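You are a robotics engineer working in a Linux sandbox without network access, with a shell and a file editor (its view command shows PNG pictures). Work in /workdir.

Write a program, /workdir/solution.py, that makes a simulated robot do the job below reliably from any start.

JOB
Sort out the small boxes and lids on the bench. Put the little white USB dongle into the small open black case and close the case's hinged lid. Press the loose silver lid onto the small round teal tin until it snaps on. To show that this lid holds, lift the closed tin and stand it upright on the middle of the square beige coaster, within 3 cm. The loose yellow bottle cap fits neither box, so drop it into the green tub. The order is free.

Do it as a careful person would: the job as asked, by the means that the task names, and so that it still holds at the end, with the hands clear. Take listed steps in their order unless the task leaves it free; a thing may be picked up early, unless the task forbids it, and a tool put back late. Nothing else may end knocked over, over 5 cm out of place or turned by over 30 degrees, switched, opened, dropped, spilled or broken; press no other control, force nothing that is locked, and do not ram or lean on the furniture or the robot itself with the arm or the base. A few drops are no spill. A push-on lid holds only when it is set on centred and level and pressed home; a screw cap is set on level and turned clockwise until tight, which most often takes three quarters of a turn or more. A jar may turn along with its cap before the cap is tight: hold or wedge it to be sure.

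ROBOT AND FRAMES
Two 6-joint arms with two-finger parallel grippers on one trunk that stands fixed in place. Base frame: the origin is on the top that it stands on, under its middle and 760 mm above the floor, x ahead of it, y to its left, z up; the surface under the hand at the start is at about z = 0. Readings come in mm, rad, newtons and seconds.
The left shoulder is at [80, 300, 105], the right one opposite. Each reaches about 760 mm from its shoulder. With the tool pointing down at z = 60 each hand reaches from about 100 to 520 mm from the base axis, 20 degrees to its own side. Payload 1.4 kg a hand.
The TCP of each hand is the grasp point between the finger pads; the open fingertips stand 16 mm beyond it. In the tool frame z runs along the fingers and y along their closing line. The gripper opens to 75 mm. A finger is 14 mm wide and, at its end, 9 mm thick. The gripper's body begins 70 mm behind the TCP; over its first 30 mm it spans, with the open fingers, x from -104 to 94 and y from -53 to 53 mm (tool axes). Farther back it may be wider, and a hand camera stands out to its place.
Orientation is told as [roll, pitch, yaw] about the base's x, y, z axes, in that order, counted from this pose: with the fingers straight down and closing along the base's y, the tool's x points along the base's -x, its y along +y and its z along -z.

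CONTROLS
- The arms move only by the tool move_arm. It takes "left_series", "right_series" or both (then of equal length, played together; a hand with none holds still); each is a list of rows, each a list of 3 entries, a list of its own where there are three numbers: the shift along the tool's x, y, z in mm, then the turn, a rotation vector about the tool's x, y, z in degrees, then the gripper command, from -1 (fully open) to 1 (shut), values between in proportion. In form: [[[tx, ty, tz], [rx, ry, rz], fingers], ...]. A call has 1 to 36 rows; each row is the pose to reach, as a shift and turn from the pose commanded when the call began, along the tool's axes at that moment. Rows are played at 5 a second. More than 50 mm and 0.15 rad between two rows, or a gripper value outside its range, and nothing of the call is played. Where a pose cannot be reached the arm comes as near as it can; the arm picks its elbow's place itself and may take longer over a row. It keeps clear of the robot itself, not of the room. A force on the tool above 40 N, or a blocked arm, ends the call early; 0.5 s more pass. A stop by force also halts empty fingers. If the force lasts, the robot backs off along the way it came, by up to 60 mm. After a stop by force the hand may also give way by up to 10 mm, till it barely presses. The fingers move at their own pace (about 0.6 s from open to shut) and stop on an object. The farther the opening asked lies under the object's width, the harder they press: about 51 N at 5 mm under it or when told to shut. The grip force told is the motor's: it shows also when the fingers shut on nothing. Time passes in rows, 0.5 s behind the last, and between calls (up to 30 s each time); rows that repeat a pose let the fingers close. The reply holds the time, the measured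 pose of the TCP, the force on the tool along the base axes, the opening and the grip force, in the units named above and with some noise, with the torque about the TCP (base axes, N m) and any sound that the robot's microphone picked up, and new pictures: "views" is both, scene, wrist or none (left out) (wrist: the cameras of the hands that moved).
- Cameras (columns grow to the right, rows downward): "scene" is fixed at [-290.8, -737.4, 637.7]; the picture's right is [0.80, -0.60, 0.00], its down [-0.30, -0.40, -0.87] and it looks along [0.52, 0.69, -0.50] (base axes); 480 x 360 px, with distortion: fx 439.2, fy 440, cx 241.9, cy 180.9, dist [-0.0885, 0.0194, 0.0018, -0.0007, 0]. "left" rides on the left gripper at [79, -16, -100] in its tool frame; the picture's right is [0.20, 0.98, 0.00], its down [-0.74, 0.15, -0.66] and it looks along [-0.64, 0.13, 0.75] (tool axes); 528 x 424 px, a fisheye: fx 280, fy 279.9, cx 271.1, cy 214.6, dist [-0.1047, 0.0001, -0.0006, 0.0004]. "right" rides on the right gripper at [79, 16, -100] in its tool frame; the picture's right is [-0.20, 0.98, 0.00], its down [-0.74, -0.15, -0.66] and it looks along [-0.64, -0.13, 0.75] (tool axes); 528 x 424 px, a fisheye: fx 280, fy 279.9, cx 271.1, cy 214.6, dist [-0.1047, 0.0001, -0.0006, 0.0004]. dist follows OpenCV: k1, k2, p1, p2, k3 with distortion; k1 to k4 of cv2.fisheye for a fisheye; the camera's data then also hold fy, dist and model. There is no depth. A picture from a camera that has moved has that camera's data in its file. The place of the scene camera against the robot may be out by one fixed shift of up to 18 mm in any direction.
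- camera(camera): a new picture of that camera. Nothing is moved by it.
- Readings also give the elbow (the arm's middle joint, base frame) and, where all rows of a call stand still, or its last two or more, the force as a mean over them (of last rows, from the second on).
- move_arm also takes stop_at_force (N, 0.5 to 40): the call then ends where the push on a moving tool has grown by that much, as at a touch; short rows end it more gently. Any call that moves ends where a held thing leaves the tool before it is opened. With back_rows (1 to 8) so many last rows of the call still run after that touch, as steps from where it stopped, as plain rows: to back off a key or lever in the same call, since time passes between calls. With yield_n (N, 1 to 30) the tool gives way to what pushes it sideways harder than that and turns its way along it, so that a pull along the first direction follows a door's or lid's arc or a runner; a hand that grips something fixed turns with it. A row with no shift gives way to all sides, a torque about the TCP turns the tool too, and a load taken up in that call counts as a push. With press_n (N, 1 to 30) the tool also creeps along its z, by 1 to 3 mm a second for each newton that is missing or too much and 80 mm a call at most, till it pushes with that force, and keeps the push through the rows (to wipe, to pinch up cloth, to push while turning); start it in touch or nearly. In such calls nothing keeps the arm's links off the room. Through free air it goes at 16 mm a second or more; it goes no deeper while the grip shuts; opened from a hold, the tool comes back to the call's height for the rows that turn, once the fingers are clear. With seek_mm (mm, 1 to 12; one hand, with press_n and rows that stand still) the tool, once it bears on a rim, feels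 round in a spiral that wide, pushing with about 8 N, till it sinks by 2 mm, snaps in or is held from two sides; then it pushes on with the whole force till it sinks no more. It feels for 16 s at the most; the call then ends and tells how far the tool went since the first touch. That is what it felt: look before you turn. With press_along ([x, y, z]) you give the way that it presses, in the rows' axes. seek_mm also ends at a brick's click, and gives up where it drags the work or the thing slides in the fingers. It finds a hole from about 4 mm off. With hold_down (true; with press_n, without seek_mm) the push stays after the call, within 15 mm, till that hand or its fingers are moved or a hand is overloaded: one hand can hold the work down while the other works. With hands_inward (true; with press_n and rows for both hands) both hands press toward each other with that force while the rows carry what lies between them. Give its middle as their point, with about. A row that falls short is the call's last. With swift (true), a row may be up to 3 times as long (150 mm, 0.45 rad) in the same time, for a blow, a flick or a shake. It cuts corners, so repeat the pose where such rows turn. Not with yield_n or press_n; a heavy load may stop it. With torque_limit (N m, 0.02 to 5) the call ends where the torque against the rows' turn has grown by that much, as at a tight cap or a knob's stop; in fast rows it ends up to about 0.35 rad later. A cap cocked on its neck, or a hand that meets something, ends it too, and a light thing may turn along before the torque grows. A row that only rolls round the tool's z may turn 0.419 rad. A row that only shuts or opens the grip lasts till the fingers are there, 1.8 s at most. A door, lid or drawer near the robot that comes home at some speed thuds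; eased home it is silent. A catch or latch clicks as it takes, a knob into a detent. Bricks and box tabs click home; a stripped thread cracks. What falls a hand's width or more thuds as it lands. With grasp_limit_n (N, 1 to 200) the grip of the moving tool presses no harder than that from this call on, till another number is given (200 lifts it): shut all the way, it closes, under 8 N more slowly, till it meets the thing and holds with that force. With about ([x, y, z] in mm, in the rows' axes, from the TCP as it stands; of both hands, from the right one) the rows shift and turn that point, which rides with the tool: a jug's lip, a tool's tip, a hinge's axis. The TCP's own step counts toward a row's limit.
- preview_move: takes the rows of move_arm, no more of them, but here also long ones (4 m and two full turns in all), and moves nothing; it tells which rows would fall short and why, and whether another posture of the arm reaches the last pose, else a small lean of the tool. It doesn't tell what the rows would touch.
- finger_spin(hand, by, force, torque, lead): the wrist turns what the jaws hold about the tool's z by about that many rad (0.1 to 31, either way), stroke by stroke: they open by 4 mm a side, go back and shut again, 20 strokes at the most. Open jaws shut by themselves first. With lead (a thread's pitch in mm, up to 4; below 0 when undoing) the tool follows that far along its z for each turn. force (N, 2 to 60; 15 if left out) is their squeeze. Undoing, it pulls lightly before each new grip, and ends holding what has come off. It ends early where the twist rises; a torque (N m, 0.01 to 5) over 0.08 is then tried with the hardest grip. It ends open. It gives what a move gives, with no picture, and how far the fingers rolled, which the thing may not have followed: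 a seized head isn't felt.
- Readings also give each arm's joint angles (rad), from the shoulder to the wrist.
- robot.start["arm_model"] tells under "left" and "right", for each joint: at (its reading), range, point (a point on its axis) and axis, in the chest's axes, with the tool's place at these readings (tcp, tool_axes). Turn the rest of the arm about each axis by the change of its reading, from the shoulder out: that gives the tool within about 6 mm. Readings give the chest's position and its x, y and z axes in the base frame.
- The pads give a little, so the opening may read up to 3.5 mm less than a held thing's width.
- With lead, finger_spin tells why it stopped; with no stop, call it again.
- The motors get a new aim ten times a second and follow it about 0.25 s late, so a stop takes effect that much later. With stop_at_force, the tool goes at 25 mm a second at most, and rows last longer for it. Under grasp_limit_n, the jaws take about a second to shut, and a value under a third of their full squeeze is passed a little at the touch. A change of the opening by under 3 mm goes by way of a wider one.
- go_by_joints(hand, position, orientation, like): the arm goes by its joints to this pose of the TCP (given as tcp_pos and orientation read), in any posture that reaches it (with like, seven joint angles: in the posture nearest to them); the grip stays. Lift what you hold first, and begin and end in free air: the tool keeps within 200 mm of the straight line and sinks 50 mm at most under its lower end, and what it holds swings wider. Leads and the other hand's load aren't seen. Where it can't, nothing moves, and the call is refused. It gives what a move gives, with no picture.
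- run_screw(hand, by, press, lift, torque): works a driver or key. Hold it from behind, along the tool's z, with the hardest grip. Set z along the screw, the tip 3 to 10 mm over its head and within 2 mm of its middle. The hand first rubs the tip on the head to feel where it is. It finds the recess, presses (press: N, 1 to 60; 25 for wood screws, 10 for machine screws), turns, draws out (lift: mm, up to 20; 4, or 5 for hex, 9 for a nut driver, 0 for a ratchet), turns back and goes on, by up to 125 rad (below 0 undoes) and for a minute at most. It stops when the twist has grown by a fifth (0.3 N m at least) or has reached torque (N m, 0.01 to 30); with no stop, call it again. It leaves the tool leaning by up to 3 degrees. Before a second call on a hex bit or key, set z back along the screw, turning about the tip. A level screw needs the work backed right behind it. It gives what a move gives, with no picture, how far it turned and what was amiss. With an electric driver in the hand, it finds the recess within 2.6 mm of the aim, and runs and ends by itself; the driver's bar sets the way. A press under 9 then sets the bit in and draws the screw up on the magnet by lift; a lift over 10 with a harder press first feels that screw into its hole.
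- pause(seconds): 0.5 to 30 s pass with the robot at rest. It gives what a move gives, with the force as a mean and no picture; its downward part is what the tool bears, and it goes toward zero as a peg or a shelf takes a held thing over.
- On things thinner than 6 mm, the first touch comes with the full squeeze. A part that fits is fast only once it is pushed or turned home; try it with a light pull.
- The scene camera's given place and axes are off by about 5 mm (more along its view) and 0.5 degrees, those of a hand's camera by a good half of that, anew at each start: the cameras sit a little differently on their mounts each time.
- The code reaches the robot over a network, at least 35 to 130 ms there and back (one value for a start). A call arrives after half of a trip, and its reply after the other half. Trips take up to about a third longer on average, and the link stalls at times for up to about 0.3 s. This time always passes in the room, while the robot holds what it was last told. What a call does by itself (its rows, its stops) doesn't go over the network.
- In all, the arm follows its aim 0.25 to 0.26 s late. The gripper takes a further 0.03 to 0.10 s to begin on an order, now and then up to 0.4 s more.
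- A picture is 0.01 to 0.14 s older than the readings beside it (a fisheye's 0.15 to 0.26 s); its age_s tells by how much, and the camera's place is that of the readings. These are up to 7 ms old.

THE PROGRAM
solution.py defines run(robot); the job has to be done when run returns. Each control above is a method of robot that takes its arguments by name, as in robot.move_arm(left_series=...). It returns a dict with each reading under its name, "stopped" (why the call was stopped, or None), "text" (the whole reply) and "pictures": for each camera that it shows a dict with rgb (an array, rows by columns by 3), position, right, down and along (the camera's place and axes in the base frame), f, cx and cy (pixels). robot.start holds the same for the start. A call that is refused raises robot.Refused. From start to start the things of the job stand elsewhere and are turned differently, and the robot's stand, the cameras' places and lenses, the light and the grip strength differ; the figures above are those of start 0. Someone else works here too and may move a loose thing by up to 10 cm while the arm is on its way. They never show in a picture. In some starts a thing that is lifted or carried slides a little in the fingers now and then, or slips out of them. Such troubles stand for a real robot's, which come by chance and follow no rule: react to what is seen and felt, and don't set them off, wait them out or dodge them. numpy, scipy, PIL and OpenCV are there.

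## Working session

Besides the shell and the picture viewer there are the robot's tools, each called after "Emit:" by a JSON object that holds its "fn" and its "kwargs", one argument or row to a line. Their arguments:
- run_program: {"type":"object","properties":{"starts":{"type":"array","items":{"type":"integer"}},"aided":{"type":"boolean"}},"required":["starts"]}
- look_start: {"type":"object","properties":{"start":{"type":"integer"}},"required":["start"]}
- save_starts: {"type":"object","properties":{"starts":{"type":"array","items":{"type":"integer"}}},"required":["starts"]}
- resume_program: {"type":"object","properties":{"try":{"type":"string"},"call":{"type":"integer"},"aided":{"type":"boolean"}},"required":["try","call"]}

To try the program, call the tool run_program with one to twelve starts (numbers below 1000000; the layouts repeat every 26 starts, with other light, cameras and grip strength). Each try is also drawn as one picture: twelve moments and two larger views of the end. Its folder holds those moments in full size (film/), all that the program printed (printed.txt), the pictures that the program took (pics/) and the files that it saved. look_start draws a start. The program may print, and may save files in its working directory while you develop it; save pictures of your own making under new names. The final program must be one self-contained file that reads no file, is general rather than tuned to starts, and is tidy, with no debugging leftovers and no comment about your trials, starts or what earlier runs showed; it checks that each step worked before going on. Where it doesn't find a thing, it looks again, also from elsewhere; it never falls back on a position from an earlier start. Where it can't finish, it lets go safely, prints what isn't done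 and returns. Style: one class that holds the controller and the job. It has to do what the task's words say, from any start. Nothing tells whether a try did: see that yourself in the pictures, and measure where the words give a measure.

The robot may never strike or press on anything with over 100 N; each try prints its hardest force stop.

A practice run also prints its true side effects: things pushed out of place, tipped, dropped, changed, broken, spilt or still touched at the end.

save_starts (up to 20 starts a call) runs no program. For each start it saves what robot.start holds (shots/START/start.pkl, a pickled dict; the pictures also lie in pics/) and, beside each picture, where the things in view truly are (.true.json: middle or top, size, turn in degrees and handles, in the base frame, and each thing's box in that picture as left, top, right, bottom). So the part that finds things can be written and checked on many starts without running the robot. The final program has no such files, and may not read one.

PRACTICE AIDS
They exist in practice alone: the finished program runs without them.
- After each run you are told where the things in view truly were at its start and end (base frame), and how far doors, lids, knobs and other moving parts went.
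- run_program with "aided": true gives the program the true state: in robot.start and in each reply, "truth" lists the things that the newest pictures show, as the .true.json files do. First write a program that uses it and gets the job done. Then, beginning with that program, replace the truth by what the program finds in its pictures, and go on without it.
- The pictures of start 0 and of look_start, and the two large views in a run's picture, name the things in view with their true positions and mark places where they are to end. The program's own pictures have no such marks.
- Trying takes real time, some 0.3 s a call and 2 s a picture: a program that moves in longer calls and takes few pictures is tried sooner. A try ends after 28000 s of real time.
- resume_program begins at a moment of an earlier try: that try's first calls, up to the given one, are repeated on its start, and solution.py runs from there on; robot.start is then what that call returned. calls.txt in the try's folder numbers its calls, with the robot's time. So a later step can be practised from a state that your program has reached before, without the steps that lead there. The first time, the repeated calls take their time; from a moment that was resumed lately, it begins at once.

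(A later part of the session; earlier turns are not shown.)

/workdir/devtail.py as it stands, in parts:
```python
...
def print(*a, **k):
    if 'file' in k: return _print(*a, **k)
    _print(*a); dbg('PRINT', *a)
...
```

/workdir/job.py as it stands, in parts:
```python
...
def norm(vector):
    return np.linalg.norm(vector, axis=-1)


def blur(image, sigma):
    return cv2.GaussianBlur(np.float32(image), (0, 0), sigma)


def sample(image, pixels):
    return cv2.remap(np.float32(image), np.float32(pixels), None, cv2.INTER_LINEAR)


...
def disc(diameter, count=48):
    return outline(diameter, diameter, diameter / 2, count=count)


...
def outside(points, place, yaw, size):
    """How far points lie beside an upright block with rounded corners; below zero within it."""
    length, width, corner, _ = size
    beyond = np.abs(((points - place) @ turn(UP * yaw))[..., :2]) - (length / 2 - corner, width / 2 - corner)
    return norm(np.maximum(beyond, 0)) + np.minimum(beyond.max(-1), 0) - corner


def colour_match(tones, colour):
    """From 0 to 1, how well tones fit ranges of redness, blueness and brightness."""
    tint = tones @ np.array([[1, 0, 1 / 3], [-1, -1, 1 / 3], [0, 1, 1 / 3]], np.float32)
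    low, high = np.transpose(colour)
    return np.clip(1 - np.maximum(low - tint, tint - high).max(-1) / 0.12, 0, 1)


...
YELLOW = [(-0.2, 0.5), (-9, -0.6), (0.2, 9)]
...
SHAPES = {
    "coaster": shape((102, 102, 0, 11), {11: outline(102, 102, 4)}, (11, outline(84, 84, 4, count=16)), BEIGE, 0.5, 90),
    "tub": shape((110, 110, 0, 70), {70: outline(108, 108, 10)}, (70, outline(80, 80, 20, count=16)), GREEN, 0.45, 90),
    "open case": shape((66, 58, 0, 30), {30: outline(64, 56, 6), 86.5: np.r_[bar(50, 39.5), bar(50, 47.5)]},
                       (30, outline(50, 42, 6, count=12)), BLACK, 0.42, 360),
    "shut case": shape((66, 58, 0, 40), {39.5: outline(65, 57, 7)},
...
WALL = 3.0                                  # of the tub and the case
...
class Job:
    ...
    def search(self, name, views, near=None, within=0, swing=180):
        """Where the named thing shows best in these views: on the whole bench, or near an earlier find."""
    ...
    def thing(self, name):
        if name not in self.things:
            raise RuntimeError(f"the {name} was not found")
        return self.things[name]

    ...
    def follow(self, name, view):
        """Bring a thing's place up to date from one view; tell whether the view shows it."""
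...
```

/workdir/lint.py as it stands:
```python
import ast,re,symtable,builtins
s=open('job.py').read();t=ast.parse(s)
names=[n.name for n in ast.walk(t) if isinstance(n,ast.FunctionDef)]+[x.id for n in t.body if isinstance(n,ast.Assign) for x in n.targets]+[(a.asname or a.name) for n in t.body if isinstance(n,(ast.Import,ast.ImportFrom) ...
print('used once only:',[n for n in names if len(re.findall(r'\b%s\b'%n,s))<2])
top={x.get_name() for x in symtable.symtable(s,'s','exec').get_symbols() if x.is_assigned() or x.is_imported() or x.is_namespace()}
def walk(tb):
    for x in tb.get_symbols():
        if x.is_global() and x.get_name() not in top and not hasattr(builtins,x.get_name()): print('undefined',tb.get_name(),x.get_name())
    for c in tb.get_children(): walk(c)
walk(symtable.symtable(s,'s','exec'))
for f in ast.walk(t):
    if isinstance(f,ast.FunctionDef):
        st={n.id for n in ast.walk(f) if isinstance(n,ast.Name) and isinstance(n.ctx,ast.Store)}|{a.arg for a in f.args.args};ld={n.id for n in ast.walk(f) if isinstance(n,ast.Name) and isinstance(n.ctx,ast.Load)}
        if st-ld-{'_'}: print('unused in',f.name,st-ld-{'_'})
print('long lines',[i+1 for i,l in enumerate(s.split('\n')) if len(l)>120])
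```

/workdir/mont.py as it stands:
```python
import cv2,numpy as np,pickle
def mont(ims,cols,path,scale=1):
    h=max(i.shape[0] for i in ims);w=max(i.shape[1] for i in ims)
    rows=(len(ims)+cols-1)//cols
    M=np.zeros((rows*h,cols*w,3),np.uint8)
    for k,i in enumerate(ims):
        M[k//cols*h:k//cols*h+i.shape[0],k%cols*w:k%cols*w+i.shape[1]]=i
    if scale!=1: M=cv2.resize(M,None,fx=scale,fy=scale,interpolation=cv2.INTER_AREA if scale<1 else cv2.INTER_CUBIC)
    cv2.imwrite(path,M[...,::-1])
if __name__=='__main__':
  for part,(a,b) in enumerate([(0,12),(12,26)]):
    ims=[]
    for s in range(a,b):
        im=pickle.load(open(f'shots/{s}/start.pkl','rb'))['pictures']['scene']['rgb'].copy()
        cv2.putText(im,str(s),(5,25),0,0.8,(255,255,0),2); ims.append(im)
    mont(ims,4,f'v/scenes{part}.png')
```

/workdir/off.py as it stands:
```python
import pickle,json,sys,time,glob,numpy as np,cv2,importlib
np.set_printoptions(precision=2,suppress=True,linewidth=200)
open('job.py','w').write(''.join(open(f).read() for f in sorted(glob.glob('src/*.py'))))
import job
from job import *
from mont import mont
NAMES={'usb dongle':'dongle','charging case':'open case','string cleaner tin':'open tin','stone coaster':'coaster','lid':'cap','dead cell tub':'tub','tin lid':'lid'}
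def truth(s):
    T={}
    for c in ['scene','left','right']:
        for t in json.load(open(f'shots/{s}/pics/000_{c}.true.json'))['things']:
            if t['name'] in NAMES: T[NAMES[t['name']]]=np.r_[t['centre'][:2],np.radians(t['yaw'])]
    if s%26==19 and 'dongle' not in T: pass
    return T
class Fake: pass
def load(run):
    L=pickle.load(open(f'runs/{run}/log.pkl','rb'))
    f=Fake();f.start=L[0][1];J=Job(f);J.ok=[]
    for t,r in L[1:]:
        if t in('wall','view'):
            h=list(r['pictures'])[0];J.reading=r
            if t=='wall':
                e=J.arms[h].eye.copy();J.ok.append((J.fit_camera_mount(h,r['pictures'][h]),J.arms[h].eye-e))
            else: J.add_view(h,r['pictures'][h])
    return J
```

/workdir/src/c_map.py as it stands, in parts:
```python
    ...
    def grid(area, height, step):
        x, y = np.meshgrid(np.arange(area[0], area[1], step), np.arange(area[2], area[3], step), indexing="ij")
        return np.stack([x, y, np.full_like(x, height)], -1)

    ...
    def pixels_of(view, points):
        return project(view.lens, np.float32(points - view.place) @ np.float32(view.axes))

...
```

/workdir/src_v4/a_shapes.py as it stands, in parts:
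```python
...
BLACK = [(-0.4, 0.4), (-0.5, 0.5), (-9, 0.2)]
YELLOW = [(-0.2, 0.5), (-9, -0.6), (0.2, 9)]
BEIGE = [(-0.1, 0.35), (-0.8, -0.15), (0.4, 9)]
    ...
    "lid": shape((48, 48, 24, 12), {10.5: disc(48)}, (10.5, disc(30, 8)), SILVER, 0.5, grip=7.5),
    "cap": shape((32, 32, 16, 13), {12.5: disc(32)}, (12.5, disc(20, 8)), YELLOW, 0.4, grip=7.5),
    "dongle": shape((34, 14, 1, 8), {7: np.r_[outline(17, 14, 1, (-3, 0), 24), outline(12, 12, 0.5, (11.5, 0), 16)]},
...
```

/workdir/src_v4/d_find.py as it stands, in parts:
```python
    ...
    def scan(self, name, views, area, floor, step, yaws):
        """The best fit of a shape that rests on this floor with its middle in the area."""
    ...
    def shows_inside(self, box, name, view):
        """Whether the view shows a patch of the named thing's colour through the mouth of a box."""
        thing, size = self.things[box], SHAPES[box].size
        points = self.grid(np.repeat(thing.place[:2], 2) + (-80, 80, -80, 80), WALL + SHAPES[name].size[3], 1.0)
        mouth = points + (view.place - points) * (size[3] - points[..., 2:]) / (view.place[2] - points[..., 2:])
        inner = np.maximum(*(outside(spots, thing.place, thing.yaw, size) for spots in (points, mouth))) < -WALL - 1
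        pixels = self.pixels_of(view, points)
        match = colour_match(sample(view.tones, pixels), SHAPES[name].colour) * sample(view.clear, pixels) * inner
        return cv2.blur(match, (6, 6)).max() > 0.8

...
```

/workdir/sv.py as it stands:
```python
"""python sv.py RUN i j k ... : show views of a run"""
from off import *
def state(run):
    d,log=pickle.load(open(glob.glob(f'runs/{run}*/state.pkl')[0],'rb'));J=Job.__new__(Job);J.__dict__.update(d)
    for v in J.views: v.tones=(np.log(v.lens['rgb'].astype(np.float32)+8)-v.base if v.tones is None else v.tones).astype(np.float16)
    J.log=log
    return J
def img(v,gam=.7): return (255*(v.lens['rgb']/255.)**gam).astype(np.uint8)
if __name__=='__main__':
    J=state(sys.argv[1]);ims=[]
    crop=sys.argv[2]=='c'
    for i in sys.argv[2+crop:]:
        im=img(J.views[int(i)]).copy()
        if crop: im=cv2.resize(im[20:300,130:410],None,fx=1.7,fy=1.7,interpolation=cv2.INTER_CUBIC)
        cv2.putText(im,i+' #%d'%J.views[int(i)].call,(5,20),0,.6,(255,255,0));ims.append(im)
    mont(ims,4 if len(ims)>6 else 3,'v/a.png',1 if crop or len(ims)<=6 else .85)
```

View /workdir/v/a.png

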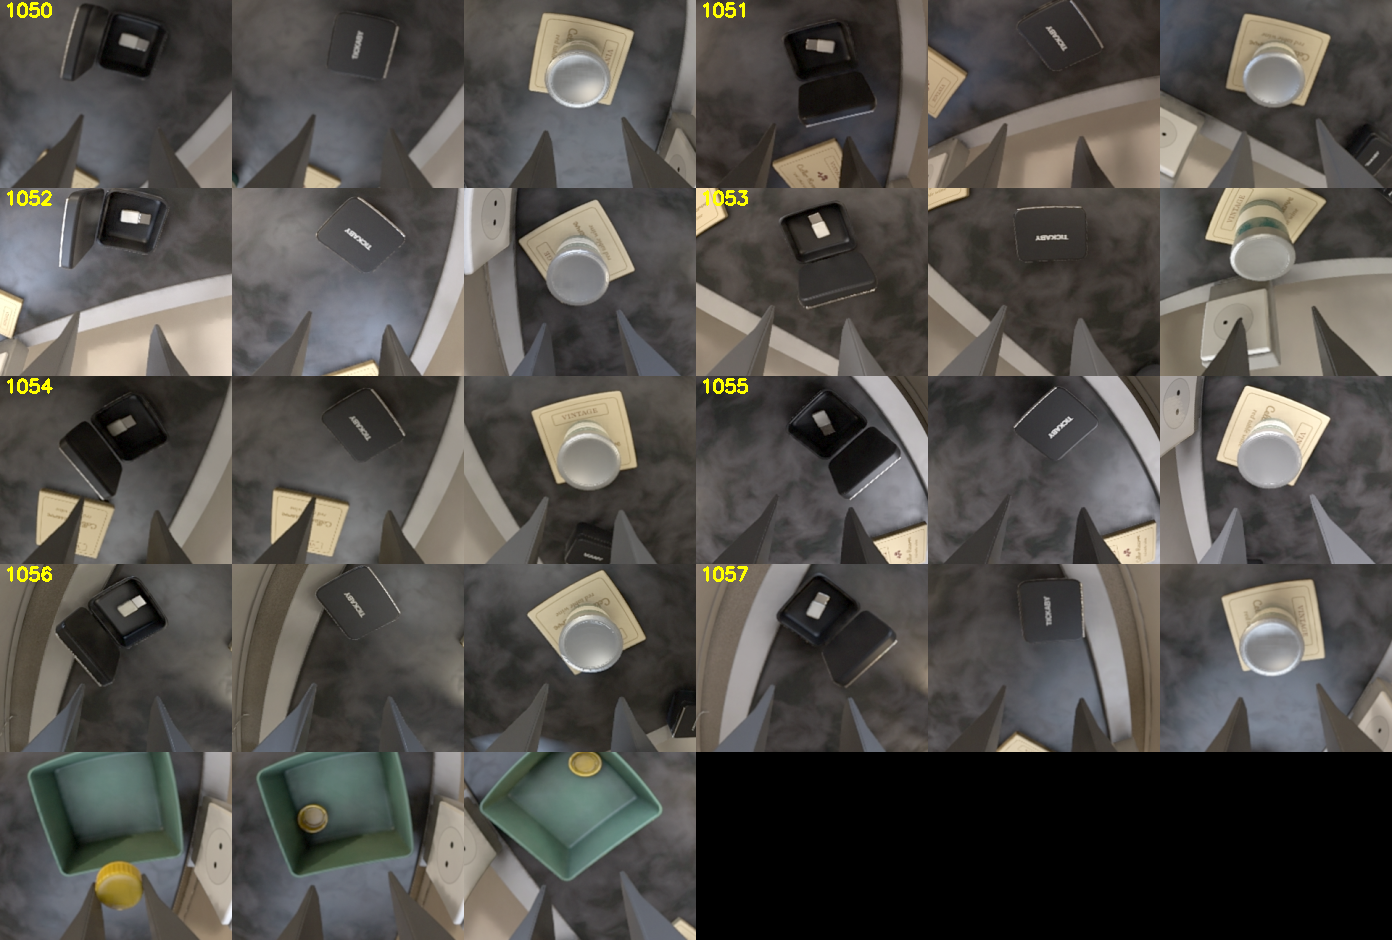

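```bash
cd /workdir && cat > t41.py <<'E'
from off import *
P=sorted(p for p in glob.glob('runs/041_start1057/pics/*.png') if 'scene' not in p);ims=[]
for k in (23,-1):
    rgb=cv2.imread(P[k])[:,:,::-1].astype(np.float32);g=blur(rgb,1.5).mean(2);clear=np.zeros(g.shape,bool);clear[20:230,60:470]=1
    t=np.log(rgb+8);t-=np.median(t[clear&(g<np.percentile(g[clear],50))],0)
    m=colour_match(t,YELLOW).astype(np.float32);m[200:]=0;c=np.argwhere(m>.9).mean(0)
    m=cv2.getRectSubPix(m,(80,80),(float(c[1]),float(c[0])));a=cv2.getRectSubPix(rgb,(80,80),(float(c[1]),float(c[0])))
    m1=cv2.resize(m,None,fx=.8,fy=.8,interpolation=cv2.INTER_AREA)
    print(k,'sum %.0f'%m1.sum(),'6x6 %.2f'%cv2.blur(m1,(6,6)).max(),'3x3 count',(cv2.blur(m1,(3,3))>.8).sum())
    ims+=[cv2.resize(np.uint8(255*(a/255)**.65),None,fx=4,fy=4,interpolation=cv2.INTER_CUBIC),cv2.resize(np.uint8(np.dstack([m]*3)*255),None,fx=4,fy=4,interpolation=cv2.INTER_NEAREST)]
mont(ims,4,'v/a.png',1)
E
python t41.py; cat > t42.py <<'E'
from sv import *
import re
for r in sys.argv[1:]:
    try: J=state(r)
    except Exception: continue
    L=open('runs/%s/debug.txt'%r).read().split('\n');call=0;o=[]
    for l in L:
        m=re.match(r'\s*(\d+) t\d+ \w look',l)
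        if m: call=int(m[1])
        m=re.search(r'shows_inside (\w+) (\w+)',l)
        if m:
            i=[i for i,v in enumerate(J.views) if v.call==call][0];view=J.views[i];name=m[1];box='tub' if name=='cap' else 'open case'
            J.things=dict(view.things);J.follow(box,view);thing,size=J.things[box],SHAPES[box].size
            points = J.grid(np.repeat(thing.place[:2], 2) + (-80, 80, -80, 80), WALL + SHAPES[name].size[3], 1.0)
            mouth = points + (view.place - points) * (size[3] - points[..., 2:]) / (view.place[2] - points[..., 2:])
            inner = np.maximum(*(outside(spots, thing.place, thing.yaw, size) for spots in (points, mouth))) < -WALL - 1
            px = J.pixels_of(view, points)
            match = colour_match(sample(view.tones, px), SHAPES[name].colour) * sample(view.clear, px) * inner
            o.append('%s%s:%d/%d'%(name[0],m[2][0],match.sum(),(cv2.blur(match,(3,3))>.8).sum()))
    V=J.views[:16];J.things={k:v for k,v in J.views[16].things.items() if k!='cap'};a=J.search('cap',V);old=SHAPES['cap'].patch
    SHAPES['cap'].patch=(12.5,disc(27,12));b=J.search('cap',V);SHAPES['cap'].patch=old
    print(r,*o,'cap %.2f -> %.2f shift %.1f'%(a.score,b.score,norm(a.place-b.place)),flush=True);del J
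E
python t42.py $(ls runs | grep '^03[12]') 034_start72 034_start75
```

```text
23 sum 77 6x6 0.37 3x3 count 0
-1 sum 914 6x6 1.00 3x3 count 653
031_start100 cF:0/0 cT:757/677 dF:0/0 dT:266/182 cap 0.96 -> 0.96 shift 0.0
031_start112 cF:0/0 cT:743/659 dF:2/0 dT:276/220 cap 0.96 -> 0.96 shift 0.4
031_start90 cF:0/0 cT:761/672 dF:0/0 dT:333/265 cap 0.95 -> 0.95 shift 0.0
031_start92 cF:0/0 cT:731/645 dF:0/0 dT:370/312 cap 0.94 -> 0.94 shift 0.0
031_start93 cF:0/0 cT:727/628 dF:0/0 dT:348/279 cap 0.96 -> 0.96 shift 0.0
031_start94 cF:0/0 cT:721/626 dF:0/0 dT:383/317 cap 0.90 -> 0.90 shift 0.0
031_start95 cF:0/0 cT:710/628 dF:0/0 dT:381/309 cap 0.96 -> 0.96 shift 0.0
031_start96 cF:0/0 cT:759/671 dF:7/0 dT:381/290 cap 0.95 -> 0.95 shift 0.0
031_start97 cF:0/0 cT:770/683 dF:3/0 dT:396/335 cap 0.92 -> 0.92 shift 0.0
032_start115 cF:0/0 cT:779/667 dF:0/0 dT:218/167 cap 0.96 -> 0.96 shift 0.0
032_start91 cF:0/0 cT:810/676 dF:5/0 dT:400/330 cap 0.94 -> 0.94 shift 0.0
032_start94 cF:0/0 cT:724/635 dF:0/0 dT:379/310 cap 0.92 -> 0.92 shift 0.0
034_start72 cF:0/0 dF:0/0 cF:0/0 cT:795/713 dF:0/0 dT:423/362 cap 0.97 -> 0.97 shift 0.0
034_start75 cF:0/0 dF:0/0 cT:721/636 dF:0/0 dT:377/314 cap 0.92 -> 0.92 shift 0.0
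```

View /workdir/v/a.png

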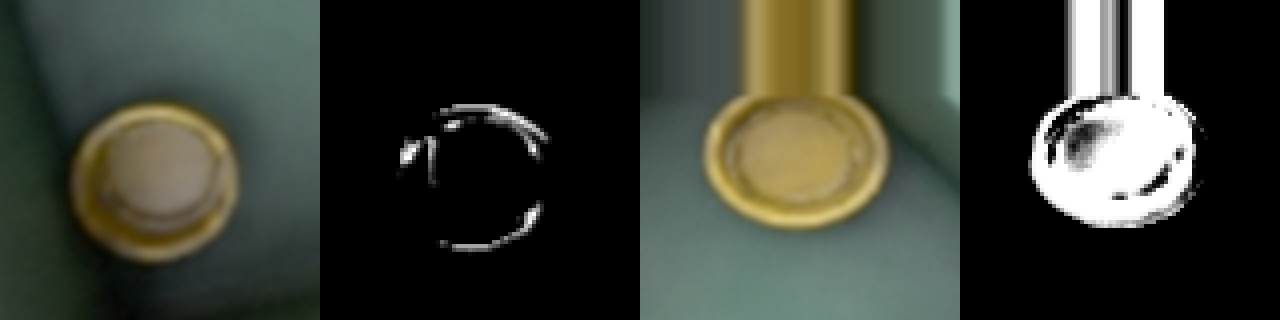

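```bash
cd /workdir && cat > t41.py <<'E'
from off import *
M=np.array([[1, 0, 1 / 3], [-1, -1, 1 / 3], [0, 1, 1 / 3]])
P=sorted(p for p in glob.glob('runs/041_start1057/pics/*.png') if 'scene' not in p)
rgb=cv2.imread(P[23])[:,:,::-1].astype(np.float32);g=blur(rgb,1.5).mean(2);clear=np.zeros(g.shape,bool);clear[20:230,60:470]=1
t=np.log(rgb+8);t-=np.median(t[clear&(g<np.percentile(g[clear],50))],0)
y=((t@M)[...,1]<-.5);y[200:]=0;w=np.argwhere(y);c=(w.min(0)+w.max(0))/2;R=(w.max(0)-w.min(0)).mean()/2;print(c,R)
for r in (6,10,12,13,14,15):
    px=c[::-1]+disc(2*r/16*R,24)[:,:2];v=sample(t,px[None])[0]
    print(r,np.percentile(v@M,[10,50,90],0).T.round(2).tolist(),['%.2f'%colour_match(v,Y).mean() for Y in (YELLOW,[(-.2,.7),(-9,-.5),(-.2,9)])])
E
python t41.py
```

```text
[ 92.  362.5] 91.25
6 [[-0.27, 0.03, 0.1], [-0.16, -0.06, 0.06], [-0.45, 0.15, 1.13]] ['0.00', '0.00']
10 [[-0.24, 0.01, 0.1], [-0.24, -0.04, 0.1], [0.04, 0.52, 1.3]] ['0.00', '0.00']
12 [[-0.23, 0.03, 0.12], [-0.2, -0.03, 0.13], [0.04, 0.57, 1.28]] ['0.00', '0.00']
13 [[-0.25, 0.04, 0.14], [-0.25, -0.01, 0.12], [0.02, 0.75, 1.3]] ['0.00', '0.00']
14 [[-0.28, 0.05, 0.18], [-0.24, -0.03, 0.15], [0.1, 0.72, 1.31]] ['0.00', '0.00']
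15 [[-0.25, 0.05, 0.18], [-0.16, -0.02, 0.11], [0.13, 0.7, 1.31]] ['0.00', '0.00']
```

```bash
cd /workdir && sed -i 's/y\[200:\]=0;w=np.argwhere(y)/y[:60]=0;y[125:]=0;y[:,:155]=0;y[:,220:]=0;w=np.argwhere(y)/' t41.py && python t41.py
```

```text
[ 92.  209.5] 14.75
6 [[0.18, 0.28, 0.31], [-1.2, -0.62, -0.31], [-0.41, -0.17, 0.5]] ['0.02', '0.32']
10 [[0.17, 0.23, 0.32], [-1.17, -0.54, -0.22], [-0.42, 0.03, 0.66]] ['0.12', '0.34']
12 [[0.08, 0.18, 0.32], [-0.97, -0.42, -0.21], [-1.19, -0.02, 0.75]] ['0.02', '0.24']
13 [[-0.1, 0.16, 0.32], [-0.92, -0.32, -0.16], [-1.17, -0.05, 0.79]] ['0.00', '0.07']
14 [[-0.22, 0.16, 0.3], [-0.73, -0.29, -0.11], [-1.13, -0.12, 0.8]] ['0.00', '0.07']
15 [[-0.25, 0.15, 0.27], [-0.53, -0.26, -0.1], [-1.07, -0.29, 0.82]] ['0.00', '0.05']
```

```bash
cd /workdir && sed -i 's/y\[:60\]=0;y\[125:\]=0;y\[:,:155\]=0;y\[:,220:\]=0/y[:60]=0;y[125:]=0;y[:,:180]=0;y[:,270:]=0/' t41.py && python t41.py
```

```text
[ 92.  219.5] 19.75
6 [[0.13, 0.18, 0.24], [-0.4, -0.26, -0.08], [0.11, 0.64, 0.93]] ['0.00', '0.04']
10 [[0.13, 0.19, 0.32], [-1.04, -0.28, -0.13], [-0.38, 0.32, 0.92]] ['0.02', '0.17']
12 [[0.14, 0.23, 0.36], [-1.34, -0.72, -0.17], [-0.39, 0.09, 0.89]] ['0.03', '0.30']
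13 [[0.15, 0.22, 0.31], [-0.97, -0.67, -0.25], [-0.21, 0.35, 0.81]] ['0.19', '0.58']
14 [[0.15, 0.19, 0.27], [-0.88, -0.45, -0.29], [-0.12, 0.63, 1.04]] ['0.15', '0.56']
15 [[0.14, 0.17, 0.24], [-0.68, -0.48, -0.25], [-0.27, 0.59, 0.93]] ['0.21', '0.51']
```

```bash
cd /workdir && python - <<'E'
def sub(p,a,b):
    s=open(p).read();assert s.count(a)==1,(p,a,s.count(a));open(p,'w').write(s.replace(a,b))
sub('src/a_shapes.py','YELLOW = [(-0.2, 0.5), (-9, -0.6), (0.2, 9)]','YELLOW = [(-0.1, 0.6), (-9, -0.45), (-0.2, 9)]')
sub('src/a_shapes.py','(12.5, disc(20, 8)), YELLOW','(12.5, disc(28, 12)), YELLOW')
sub('src/d_find.py','return cv2.blur(match, (6, 6)).max() > 0.8','return np.count_nonzero(match > 0.8) > 50')
sub('src/d_find.py','''Whether the view shows a patch of the named thing's colour through the mouth of a box.''','''Whether the view shows half a square centimetre of the named thing's colour through a box's mouth.''')
s=open('t42.py').read()
s=s.replace("'%s%s:%d/%d'%(name[0],m[2][0],match.sum(),(cv2.blur(match,(3,3))>.8).sum())","'%s%s:%d'%(name[0],m[2][0],(match>.8).sum())")
s=s[:s.index("    V=J.views[:16]")]+'''    V=J.views[:16];J.things={k:v for k,v in J.views[16].things.items() if k!='cap'};a=J.search('cap',V);fu=J.floor_under
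    J.floor_under=lambda name,p:np.where(norm((p-a.place)[...,:2])<40,-1,fu(name,p));area=np.array([50.,460,-600,500])
    b=max((J.scan('cap',V,area,f,1.5,[0]) for f in (0,11)),key=lambda f:f.score)
    print(r,*o,'cap %.2f phantom %.2f@%d,%d'%(a.score,b.score,*b.place[:2]),flush=True);del J
'''
open('t42.py','w').write(s)
E
cat >> t41.py <<'E'
m=colour_match(t,YELLOW)[60:125,180:270];print('flipped cap, mm2:',(m>.8).sum()*(16/R)**2,'rim',colour_match(sample(t,(c[::-1]+disc(28/16*R,12)[:,:2])[None]),YELLOW).mean())
E
python t41.py | tail -1; python t42.py $(ls runs | grep '^03[12]') 034_start72 034_start75 034_start66 034_start80 034_start69; python lint.py
```

```text
flipped cap, mm2: 259.24050632911394 rim 0.6422853656113148
031_start100 cF:0 cT:801 dF:0 dT:255 cap 0.96 phantom 0.03@315,60
031_start112 cF:0 cT:823 dF:2 dT:272 cap 0.96 phantom 0.03@206,121
031_start90 cF:0 cT:852 dF:0 dT:311 cap 0.95 phantom 0.01@363,-42
031_start92 cF:0 cT:823 dF:0 dT:366 cap 0.94 phantom 0.03@348,93
031_start93 cF:0 cT:802 dF:0 dT:343 cap 0.96 phantom 0.02@300,-100
031_start94 cF:0 cT:797 dF:0 dT:377 cap 0.90 phantom 0.02@198,151
031_start95 cF:0 cT:799 dF:0 dT:378 cap 0.96 phantom 0.03@246,34
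031_start96 cF:0 cT:825 dF:7 dT:363 cap 0.95 phantom 0.02@428,66
031_start97 cF:0 cT:834 dF:2 dT:394 cap 0.92 phantom 0.02@416,-84
032_start115 cF:0 cT:867 dF:0 dT:212 cap 0.96 phantom 0.01@267,-72
032_start91 cF:0 cT:899 dF:3 dT:397 cap 0.94 phantom 0.01@285,1
032_start94 cF:0 cT:795 dF:0 dT:379 cap 0.92 phantom 0.01@189,82
034_start72 cF:0 dF:0 cF:0 cT:829 dF:0 dT:418 cap 0.97 phantom 0.01@284,7
034_start75 cF:0 dF:0 cT:795 dF:0 dT:377 cap 0.92 phantom 0.03@258,15
034_start66 cF:0 dF:0 cT:837 dF:0 dT:195 cap 0.94 phantom 0.03@302,126
034_start80 cF:0 dF:28 cT:948 dF:21 dT:372 cap 0.97 phantom 0.02@272,-28
034_start69 cF:0 dF:2 cT:788 dF:0 dT:358 cap 0.92 phantom 0.01@245,34
used once only: ['__init__']
long lines []
```

```bash
cd /workdir && ls && cat build.sh && grep -n "shows_inside" -A22 src/d_find.py | head -80; diff -r src src_v4
```

```text
ba0.py
brief.py
build.sh
cam.py
crop.py
devtail.py
e1.py
e2.py
e3.py
e4.py
explib.py
final_v3.py
final_v4.py
fing.py
fing2.py
fit0.py
fit1.py
job.py
kin.py
lint.py
mont.py
mounts.pkl
off.py
pics
proof.py
runs
shots
solution.py
src
src_v1
src_v2
src_v3
src_v4
start0
sv.py
t1.py
t10.py
t10_1.txt
t10_2.txt
t10_3.txt
t10_4.txt
t11.py
t12.py
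t13.py
t14.py
t15.py
t16.py
t17.py
t18.py
t19.py
t2.py
t20.py
t21.py
t22.py
t23.py
t24.py
t24a.txt
t24b.txt
t25.py
t26.py
t27.py
t28.py
t29.py
t3.py
t30.py
t30a.txt
t31.py
t32.py
t33.py
t34.py
t35.py
t36.py
t37.py
t38.py
t39.py
t4.py
t40.py
t41.py
t42.py
t5.py
t6.py
t7.py
t8.py
t9.py
tab.py
v
x1.py
x10.py
x11.py
x12.py
x13.py
x2.py
x3.py
x4.py
x5.py
x6.py
x7.py
x8.py
x9.py
#!/bin/bash
cd /workdir; cat src/*.py > job.py
if [ "$1" = final ]; then cp job.py solution.py; else cat job.py devtail.py $2 > solution.py; fi
python -m pyflakes job.py 2>/dev/null; python -c "import ast;ast.parse(open('solution.py').read())"
127:    def shows_inside(self, box, name, view):
128-        """Whether the view shows half a square centimetre of the named thing's colour through a box's mouth."""
129-        thing, size = self.things[box], SHAPES[box].size
130-        points = self.grid(np.repeat(thing.place[:2], 2) + (-80, 80, -80, 80), WALL + SHAPES[name].size[3], 1.0)
131-        mouth = points + (view.place - points) * (size[3] - points[..., 2:]) / (view.place[2] - points[..., 2:])
132-        inner = np.maximum(*(outside(spots, thing.place, thing.yaw, size) for spots in (points, mouth))) < -WALL - 1
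133-        pixels = self.pixels_of(view, points)
134-        match = colour_match(sample(view.tones, pixels), SHAPES[name].colour) * sample(view.clear, pixels) * inner
135-        return np.count_nonzero(match > 0.8) > 50
136-
137-    def shows_tin(self, view, foot, up=UP):
138-        """Whether the view shows the teal bands of a tin that stands, or hangs, with its foot there."""
139-        facing = np.arctan2(*(view.place - foot)[1::-1]) + np.linspace(-0.8, 0.8, 9)
140-        ring = 23 * np.c_[np.cos(facing), np.sin(facing)]
141-        points = foot + at_height(ring, 0) + np.array([8, 12, 55, 60])[:, None, None] * up
142-        return colour_match(sample(view.tones, self.pixels_of(view, points)), TEAL).mean() > 0.25
143-
144-    def measure_lid(self, hand, view):
145-        """Notice if the lid, alone or on its tin, has slid or turned between the pads."""
146-        arm = self.arms[hand]
147-        held = arm.held
148-        height, = SHAPES[held.name].edges
149-        ring = at_height(disc(2), 0)
diff -r src/a_shapes.py src_v4/a_shapes.py
59c59
< YELLOW = [(-0.1, 0.6), (-9, -0.45), (-0.2, 9)]
---
> YELLOW = [(-0.2, 0.5), (-9, -0.6), (0.2, 9)]
76c76
<     "cap": shape((32, 32, 16, 13), {12.5: disc(32)}, (12.5, disc(28, 12)), YELLOW, 0.4, grip=7.5),
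---
>     "cap": shape((32, 32, 16, 13), {12.5: disc(32)}, (12.5, disc(20, 8)), YELLOW, 0.4, grip=7.5),
diff -r src/d_find.py src_v4/d_find.py
128c128
<         """Whether the view shows half a square centimetre of the named thing's colour through a box's mouth."""
---
>         """Whether the view shows a patch of the named thing's colour through the mouth of a box."""
135c135
<         return np.count_nonzero(match > 0.8) > 50
---
>         return cv2.blur(match, (6, 6)).max() > 0.8
```

```bash
cd /workdir && python - <<'E'
p='src/d_find.py'
s=open(p).read()
s=s.replace('''"""Whether the view shows half a square centimetre of the named thing's colour through a box's mouth."""''','''"""Whether the view shows about a square centimetre of the named thing's colour through a box's mouth."""''')
s=s.replace("np.count_nonzero(match > 0.8) > 50","np.count_nonzero(match > 0.8) > 80")
open(p,'w').write(s)
E
./build.sh final; python lint.py; wc -l solution.py; md5sum solution.py; sed -n 1,330p solution.py
```

```text
used once only: ['__init__']
long lines []
1277 solution.py
2b44b4824c305b7ea9ec9c61583aa028  solution.py
"""Sort the small boxes and lids on the bench.

The joint readings are off by degrees, so the program first calibrates both arms against the
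grain of the bench, as their wrist cameras see it. All poses are then in that calibrated frame
(mm and rad, bench at z = 0). Each step looks at its things afresh and checks its own outcome.
"""
import re
from itertools import product
from types import SimpleNamespace as Record

import cv2
import numpy as np
from scipy import sparse
from scipy.optimize import least_squares
from scipy.spatial.transform import Rotation

HANDS = ("right", "left")
MIRROR = {"right": 1, "left": -1}
JOINTS = [0, 1, 3, 4, 5, 6]                 # the entries of a joint reading that move
DOWN = np.diag([-1.0, 1.0, -1.0])           # tool axes at zero roll, pitch and yaw
UP = np.array([0.0, 0.0, 1.0])
OPEN = 75.0                                 # widest gap of the fingers
TIP = 16.0                                  # how far the fingertips stand beyond the TCP

# Spread of an arm's flaws: joint offsets, joint give per N m, lean and shift of the base,
# shift of the tool. PLAY is what the joints differ by from one stop to the next.
FLAWS = np.array([0.05] * 6 + [0.007] * 6 + [0.02] * 2 + [4.0] * 3 + [0.7] * 3)
PLAY = 0.002
SOFTNESS = np.array([2.0, 2.1, 2.6, 30, 30, 30]) / 1000     # rad per N m by which a joint trails its aim

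# Finger edges that the right camera sees: side, then two ends as x, y from the pad, z.
FINGER_EDGES = np.array([
    [1, 9, 2.1, 8.9, 9, 5.8, -12.3], [1, 9, 7.4, -18.1, 9.5, 23.1, -57.1],
    [1, -10.2, 0, 9.8, -35.6, 0, -36.8], [-1, 9, 1.2, 8.8, 9, 5, -13.4],
    [-1, 9, 6.7, -18.7, 10, 19.1, -51.8], [-1, -9, 0, 9.8, -41.5, 0, -34],
    [1, 8.5, 0.1, 10.8, 8.5, 1.2, 11], [-1, 8.5, -0.3, 11, 8.5, 0.7, 11.2]])
# Sections through a finger: z, least x, greatest x, thickness.
FINGER = np.array([[TIP, -7, 9, 9], [9, -15, 9, 9], [2, -23, 9, 9], [-6, -32, 10, 11], [-15, -42, 10, 14],
                   [-24, -52, 10, 16], [-33, -62, 10, 19], [-42, -72, 11, 23], [-51, -83, 12, 28],
                   [-60, -93, 12, 29], [-70, -104, 12, 30]])

BENCH = (-60.0, 465.0, -660.0, 660.0)       # x and y range that is mapped
GRAIN = 1.5                                 # mm per pixel of a map


def turn(vector):
    """Rotation matrices for rotation vectors of any batch shape."""
    vector = np.asarray(vector, float)
    return Rotation.from_rotvec(vector.reshape(-1, 3)).as_matrix().reshape(vector.shape + (3,))


def turn_between(start, end):
    """Rotation vectors, in base axes, that take the axes start to the axes end."""
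    change = end @ np.swapaxes(start, -1, -2)
    return Rotation.from_matrix(change.reshape(-1, 3, 3)).as_rotvec().reshape(change.shape[:-1])


def bearing(yaw, tilt):
    """Tool axes that are tilted about the closing line and then turned about the vertical."""
    return turn(np.multiply.outer(yaw, UP)) @ turn(np.multiply.outer(tilt, (0, 1, 0))) @ DOWN


def rotate(axes, vector):
    return (axes @ np.asarray(vector, float)[..., None])[..., 0]


def squared_up(axes):
    u, _, vt = np.linalg.svd(np.asarray(axes, float))
    return u @ vt


def norm(vector):
    return np.linalg.norm(vector, axis=-1)


def blur(image, sigma):
    return cv2.GaussianBlur(np.float32(image), (0, 0), sigma)


def sample(image, pixels):
    return cv2.remap(np.float32(image), np.float32(pixels), None, cv2.INTER_LINEAR)


def peak_offset(before, at, after):
    """Where the parabola through three neighbouring values has its top."""
    return 0.5 * (before - after) / np.minimum(before + after - 2 * at, -1e-9)


def project(lens, local):
    """Fisheye pixels of points given in the camera's axes."""
    k1, k2, k3, k4, fx, fy, cx, cy = map(float, (*lens["dist"], lens["f"], lens["fy"], lens["cx"], lens["cy"]))
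    x, y, z = np.moveaxis(local, -1, 0)
    radius = np.sqrt(x * x + y * y) + 1e-9
    angle = np.minimum(np.arctan2(radius, z), 1.5)
    square = angle * angle
    scale = angle * (1 + square * (k1 + square * (k2 + square * (k3 + square * k4)))) / radius
    return np.stack([x * scale * fx + cx, y * scale * fy + cy], -1)


def outline(length, width, corner, centre=(0, 0), count=48):
    """Points evenly spread round a rounded rectangle, as x, y and the angle of the normal."""
    angle = np.linspace(0, 2 * np.pi, 361) + 1e-6
    normal = np.c_[np.cos(angle), np.sin(angle)]
    path = corner * normal + np.sign(normal) * (length / 2 - corner, width / 2 - corner) + centre
    run = np.r_[0, np.cumsum(norm(np.diff(path, axis=0)))]
    spots = (np.arange(count) + 0.5) / count * run[-1]
    return np.stack([np.interp(spots, run, values) for values in (path[:, 0], path[:, 1], angle)], 1)


def disc(diameter, count=48):
    return outline(diameter, diameter, diameter / 2, count=count)


def bar(length, y, count=10):
    """Points along an edge that runs along x, in the form of an outline."""
    return np.c_[np.linspace(-length / 2, length / 2, count), np.full(count, y), np.full(count, np.pi / 2)]


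def at_height(points, height):
    return np.c_[points[:, :2], np.full(len(points), height)]


def hull(size):
    """Points round the foot, the waist and the top of an upright block with rounded corners."""
    *plan_view, height = size
    return np.concatenate([at_height(outline(*plan_view, count=24), z) for z in (0, height / 2, height)])


def outside(points, place, yaw, size):
    """How far points lie beside an upright block with rounded corners; below zero within it."""
    length, width, corner, _ = size
    beyond = np.abs(((points - place) @ turn(UP * yaw))[..., :2]) - (length / 2 - corner, width / 2 - corner)
    return norm(np.maximum(beyond, 0)) + np.minimum(beyond.max(-1), 0) - corner


def colour_match(tones, colour):
    """From 0 to 1, how well tones fit ranges of redness, blueness and brightness."""
    tint = tones @ np.array([[1, 0, 1 / 3], [-1, -1, 1 / 3], [0, 1, 1 / 3]], np.float32)
    low, high = np.transpose(colour)
    return np.clip(1 - np.maximum(low - tint, tint - high).max(-1) / 0.12, 0, 1)


def shape(size, edges, patch, colour, least, period=0, grip=None):
    """What a thing looks like and how it is held.

    size: length, width, corner radius and height. edges: outlines by their height. patch: a height
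    and points that show its colour. colour: ranges of redness, blueness and brightness, as logarithms
    against the bench. least: the score that counts as found. period: the turn, in degrees, after
    which it looks the same (0 if round). grip: the height at which it is pinched across its width.
    """
    return Record(size=size, edges=edges, patch=patch, colour=colour, least=least, period=period, grip=grip)


ANY = [(-9, 9)] * 3
WHITE = [(-0.25, 0.25), (-0.3, 0.3), (0.6, 9)]
SILVER = [(-0.25, 0.25), (-0.3, 0.3), (0.25, 9)]
BLACK = [(-0.4, 0.4), (-0.5, 0.5), (-9, 0.2)]
YELLOW = [(-0.1, 0.6), (-9, -0.45), (-0.2, 9)]
BEIGE = [(-0.1, 0.35), (-0.8, -0.15), (0.4, 9)]
GREEN = [(-2, -0.2), (-2, -0.12), (-2, 2)]
TEAL = [(-9, -0.3), (-0.25, 0.4), (-2, 2)]
SHAPES = {
    "coaster": shape((102, 102, 0, 11), {11: outline(102, 102, 4)}, (11, outline(84, 84, 4, count=16)), BEIGE, 0.5, 90),
    "tub": shape((110, 110, 0, 70), {70: outline(108, 108, 10)}, (70, outline(80, 80, 20, count=16)), GREEN, 0.45, 90),
    "open case": shape((66, 58, 0, 30), {30: outline(64, 56, 6), 86.5: np.r_[bar(50, 39.5), bar(50, 47.5)]},
                       (30, outline(50, 42, 6, count=12)), BLACK, 0.42, 360),
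    "shut case": shape((66, 58, 0, 40), {39.5: outline(65, 57, 7)},
                       (39.5, outline(50, 42, 6, count=12)), BLACK, 0.42, 180),
    "open tin": shape((46, 46, 23, 78), {78: disc(45)}, (78, disc(30, 4)), ANY, 0.45),
    "closed tin": shape((48, 48, 24, 82), {80.5: disc(48)}, (80.5, disc(30, 8)), SILVER, 0.6, grip=66),
    "lying tin": shape((48, 82, 0, 48),
                       {24: outline(47, 82, 1), 45.5: np.concatenate([bar(20, y, 8) for y in (-21, 9, 29, 41, 41)])},
                       (45.5, np.r_[bar(20, -31), bar(20, 19)]), TEAL, 0.4, 360, grip=24),
    "lid": shape((48, 48, 24, 12), {10.5: disc(48)}, (10.5, disc(30, 8)), SILVER, 0.5, grip=7.5),
    "cap": shape((32, 32, 16, 13), {12.5: disc(32)}, (12.5, disc(28, 12)), YELLOW, 0.4, grip=7.5),
    "dongle": shape((34, 14, 1, 8), {7: np.r_[outline(17, 14, 1, (-3, 0), 24), outline(12, 12, 0.5, (11.5, 0), 16)]},
                    (7, outline(11, 8, 1, (-3, 0), 8)), WHITE, 0.55, 360, grip=6.5),
    "dongle on edge": shape((34, 8, 1, 14),
                            {13: np.r_[outline(17, 8, 1, (-3, 0), 24), outline(12, 4.5, 0.5, (11.5, 0), 16)]},
                            (13, outline(11, 4, 1, (-3, 0), 8)), WHITE, 0.65, 360, grip=8.5),
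}
CASES = ("open case", "shut case")
TINS = ("open tin", "closed tin", "lying tin")
DONGLES = ("dongle", "dongle on edge")
SMALL = {"lid", "cap", *DONGLES}
WALL = 3.0                                  # of the tub and the case
HINGE = np.array([0.0, 29.0, 30.0])         # in the frame of the case
OPEN_LID = [((0, 36, 30), (66, 15, 0, 28)), ((0, 41, 58), (66, 15, 0, 30))]     # two blocks: foot and size
LID_SEAT = 70.0                             # height of the lid's lower edge on the closed tin
TALLEST = 93.0                              # the closed tin on the coaster
# What never moves, as x, y and size: the camera pole, the arms' feet and plates, the rail, its sockets, the wall.
FIXTURES = [(0, 0, (100, 100, 50, 60)), (5, 0, (60, 60, 30, 160)), (-20, 0, (60, 60, 30, 400)),
            (60, 300, (90, 90, 45, 220)), (60, -300, (90, 90, 45, 220)),
            (62, 300, (84, 214, 0, 20)), (62, -300, (84, 214, 0, 20)),
            (520, 0, (110, 2000, 0, 25)), (500, -210, (100, 630, 0, 135)), (600, 0, (100, 2000, 0, 900))]

# Postures as radius, heading, height, yaw, pitch and roll.
FACING_WALL = (300, 0, 250, 0, -50, 0)
SURVEY = np.array([(230, -25, 150, 0, 0, 0), (200, 15, 150, 0, 0, 0), (200, 55, 150, 0, 0, 0),
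                   (260, 50, 150, 0, 0, 0), (310, 55, 150, 60, 0, 0), (330, 30, 145, -70, 0, 0),
                   (330, 10, 150, 75, 0, -20), (320, -10, 150, -20, 0, 0)])
PARK = (220, -20, 160, 0, 0, 0)
CRUISE = np.arange(40.0, 220.0, 12.0)       # heights at which a hand may cross the bench
YAWS = np.radians(np.arange(0, 360, 15))
TILTS = np.radians([0, 12, -12, -24, -36])  # about the closing line, so that the pads stay upright
PINCH = np.array([2.0, 0.0, TIP - 6])       # the point between the ends of the pads
LEEWAY = 15.0                               # by how much the fingers open wider than a thing
UNFIT = -5.0                                # the merit below which a plan is not followed
# Ways to pinch the dongle: degrees off square, its length if by its ends, shift along it, and loss of merit.
# Round things need only the first.
GRIPS = [(0, None, 0, 0.0), (15, None, 0, 0.9), (-15, None, 0, 0.9), (90, 29, 3, 1.3)]
HOOK = np.radians(-18)                      # the slant at which the lid is hooked over the rim
# Its way from there: shift toward its low side, height, and what is left of the slant.
HOOKING = [(2, 79.4, 1), (-2, 79.4, 1), (-5, 79.4, 1), (-6, 76.5, 0.83), (-7, 75.5, 0.45), (-8, 74.3, 0)]
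RIGHTING = np.radians([36, -36, 24, -24])   # tilts at which a lying tin may be grasped
RIGHTING_GRIP = 72.0                        # from its foot: on the lid, as squeezing the wall springs it off
ROUNDS = 7                                  # how often the job is taken up, setbacks included


class Job:
    """The controller of both arms and the job that they do."""

    def __init__(self, robot):
        self.robot = robot
        self.reading = robot.start
        self.setbacks = (RuntimeError, ValueError, robot.Refused)
        self.arms = {hand: self.describe_arm(hand) for hand in HANDS}
        self.views = []                     # wrist pictures with their camera poses
        self.matches = {}                   # rays to the same spots of the bench, by pair of views
        self.things = {}                    # what stands on the bench, by name
        self.lifted = set()                 # names of the things that a hand has held
        self.dongle_stowed = self.snapped = self.lid_pressed = self.lid_proven = False

    # ------------------------------------------------------------------ kinematics

    def describe_arm(self, hand):
        """The nominal geometry of an arm and its camera, with the state that is kept for it."""
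        model = self.reading["arm_model"][hand]
        chest = np.array(self.reading["chest position"], float)
        picture = self.reading["pictures"][hand]
        place, axes = self.read_pose(hand)
        camera = squared_up(np.transpose([picture[key] for key in ("right", "down", "along")]))
        axis = np.array(model["axis"])[JOINTS]
        return Record(
            at=np.array(model["at"])[JOINTS], limits=np.array(model["range"])[JOINTS],
            point=np.array(model["point"])[JOINTS] + chest, axis=axis / norm(axis)[:, None],
            tcp=np.array(model["tcp"]) + chest, axes=squared_up(np.transpose(model["tool_axes"])),
            eye=axes.T @ (picture["position"] - place), eye_axes=axes.T @ camera,
            flaws=np.zeros(len(FLAWS)), aim=(place, axes), opening=OPEN, held=None, mounted=False, blocked=[])

    def read_pose(self, hand):
        angles = self.reading[hand + "_orientation"]
        return (np.array(self.reading[hand + "_tcp_pos"], float),
                Rotation.from_euler("xyz", angles).as_matrix() @ DOWN)

    def read_joints(self, hand):
        return np.array(self.reading[hand + "_joint angles"], float)[JOINTS]

    def read_gap(self, hand):
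        return self.reading[hand + "_finger_gap"]

    def chain(self, hand, q):
        """Tool place and axes, joint points and joint axes of the flawless arm."""
        arm = self.arms[hand]
        turns = turn(arm.axis * (q - arm.at)[..., None])
        axes, shift = np.eye(3), np.zeros(q.shape[:-1] + (3,))
        points, directions = [], []
        for i in range(6):
            points.append(axes @ arm.point[i] + shift)
            axes = axes @ turns[..., i, :, :]
            directions.append(axes @ arm.axis[i])
            shift = points[-1] - axes @ arm.point[i]
        return axes @ arm.tcp + shift, axes @ arm.axes, np.stack(points, -2), np.stack(directions, -2)

    def tool_pose(self, hand, q, flaws=None):
        """Where the tool truly is at the joint readings q."""
        arm = self.arms[hand]
        flaws = arm.flaws if flaws is None else flaws
        place, _, points, directions = self.chain(hand, q)
        ends = np.concatenate([points[..., 1:, :], place[..., None, :]], -2)
        weights = np.array([0.0, 12.0, 9.0, 4.0, 0.0, 9.0])[:, None]
        beyond = np.triu(np.ones((6, 6)))
        levers = beyond @ (weights * (points + ends) / 2) - beyond @ weights * points
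        load = np.sum(np.cross(levers, -UP) * directions, -1) / 1000
        place, axes, _, _ = self.chain(hand, q + flaws[..., :6] + flaws[..., 6:12] * load)
        lean = turn(flaws[..., 12:14] @ np.eye(2, 3))
        foot = arm.point[0] * (1, 1, 0)
        place = place + rotate(axes, flaws[..., 17:20])
        return foot + rotate(lean, place - foot) + flaws[..., 14:17], lean @ axes

    def solve(self, hand, place, axes, q=None):
        """Joint readings that give true tool poses, and how far they stay inside their limits."""
        arm = self.arms[hand]
        place = np.broadcast_to(place, np.broadcast_shapes(np.shape(place), axes.shape[:-1]))
        if q is None:
            offset = place - arm.point[0]
            q = arm.at * (0, 1, 1, 1, 1, 0) + np.arctan2(offset[..., 1:2], offset[..., :1]) * np.eye(6)[0]
        q = np.broadcast_to(q, place.shape[:-1] + (6,))
        for _ in range(25):
            now, now_axes = self.tool_pose(hand, q)
            miss = np.concatenate([place - now, 200 * turn_between(now_axes, axes)], -1)
            if norm(miss).max() < 0.02:
                break
            tcp, _, points, directions = self.chain(hand, q + arm.flaws[:6])
            slopes = np.concatenate([np.cross(directions, tcp[..., None, :] - points), 200 * directions], -1)
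            normal = slopes @ np.swapaxes(slopes, -1, -2) + 25 * np.eye(6)
            step = np.linalg.solve(normal, slopes @ miss[..., None])[..., 0]
            q = q + step / np.maximum(1, np.abs(step).max(-1, keepdims=True) / 0.4)
        margin = np.minimum(q - arm.limits[:, 0], arm.limits[:, 1] - q).min(-1)
        return q, np.where(norm(miss) < 0.5, margin, -1.0)

    # ------------------------------------------------------------------ calibration

    def fit_camera_mount(self, hand, picture):
        """Place the camera on its hand, from the outline of the fingers against the wall."""
        arm = self.arms[hand]
        along = np.linspace(0, 1, 10)[:, None]
        side = np.repeat(FINGER_EDGES[:, 0] * MIRROR[hand], len(along))

        def edge_points(shift):
            start, end = FINGER_EDGES[:, None, 1:4], FINGER_EDGES[:, None, 4:]
            points = (start + (along + shift) * (end - start)).reshape(-1, 3)
            points[:, 1] = side * (points[:, 1] + self.read_gap(hand) / 2)
            return points

        def pixels(mount, points):
            return project(picture, (points - arm.eye - mount[:3]) @ arm.eye_axes @ turn(mount[3:]))

        points = edge_points(0)
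        inside = np.c_[np.full(len(side), 4), side * (self.read_gap(hand) / 2 + 3), np.full(len(side), -20)]
```

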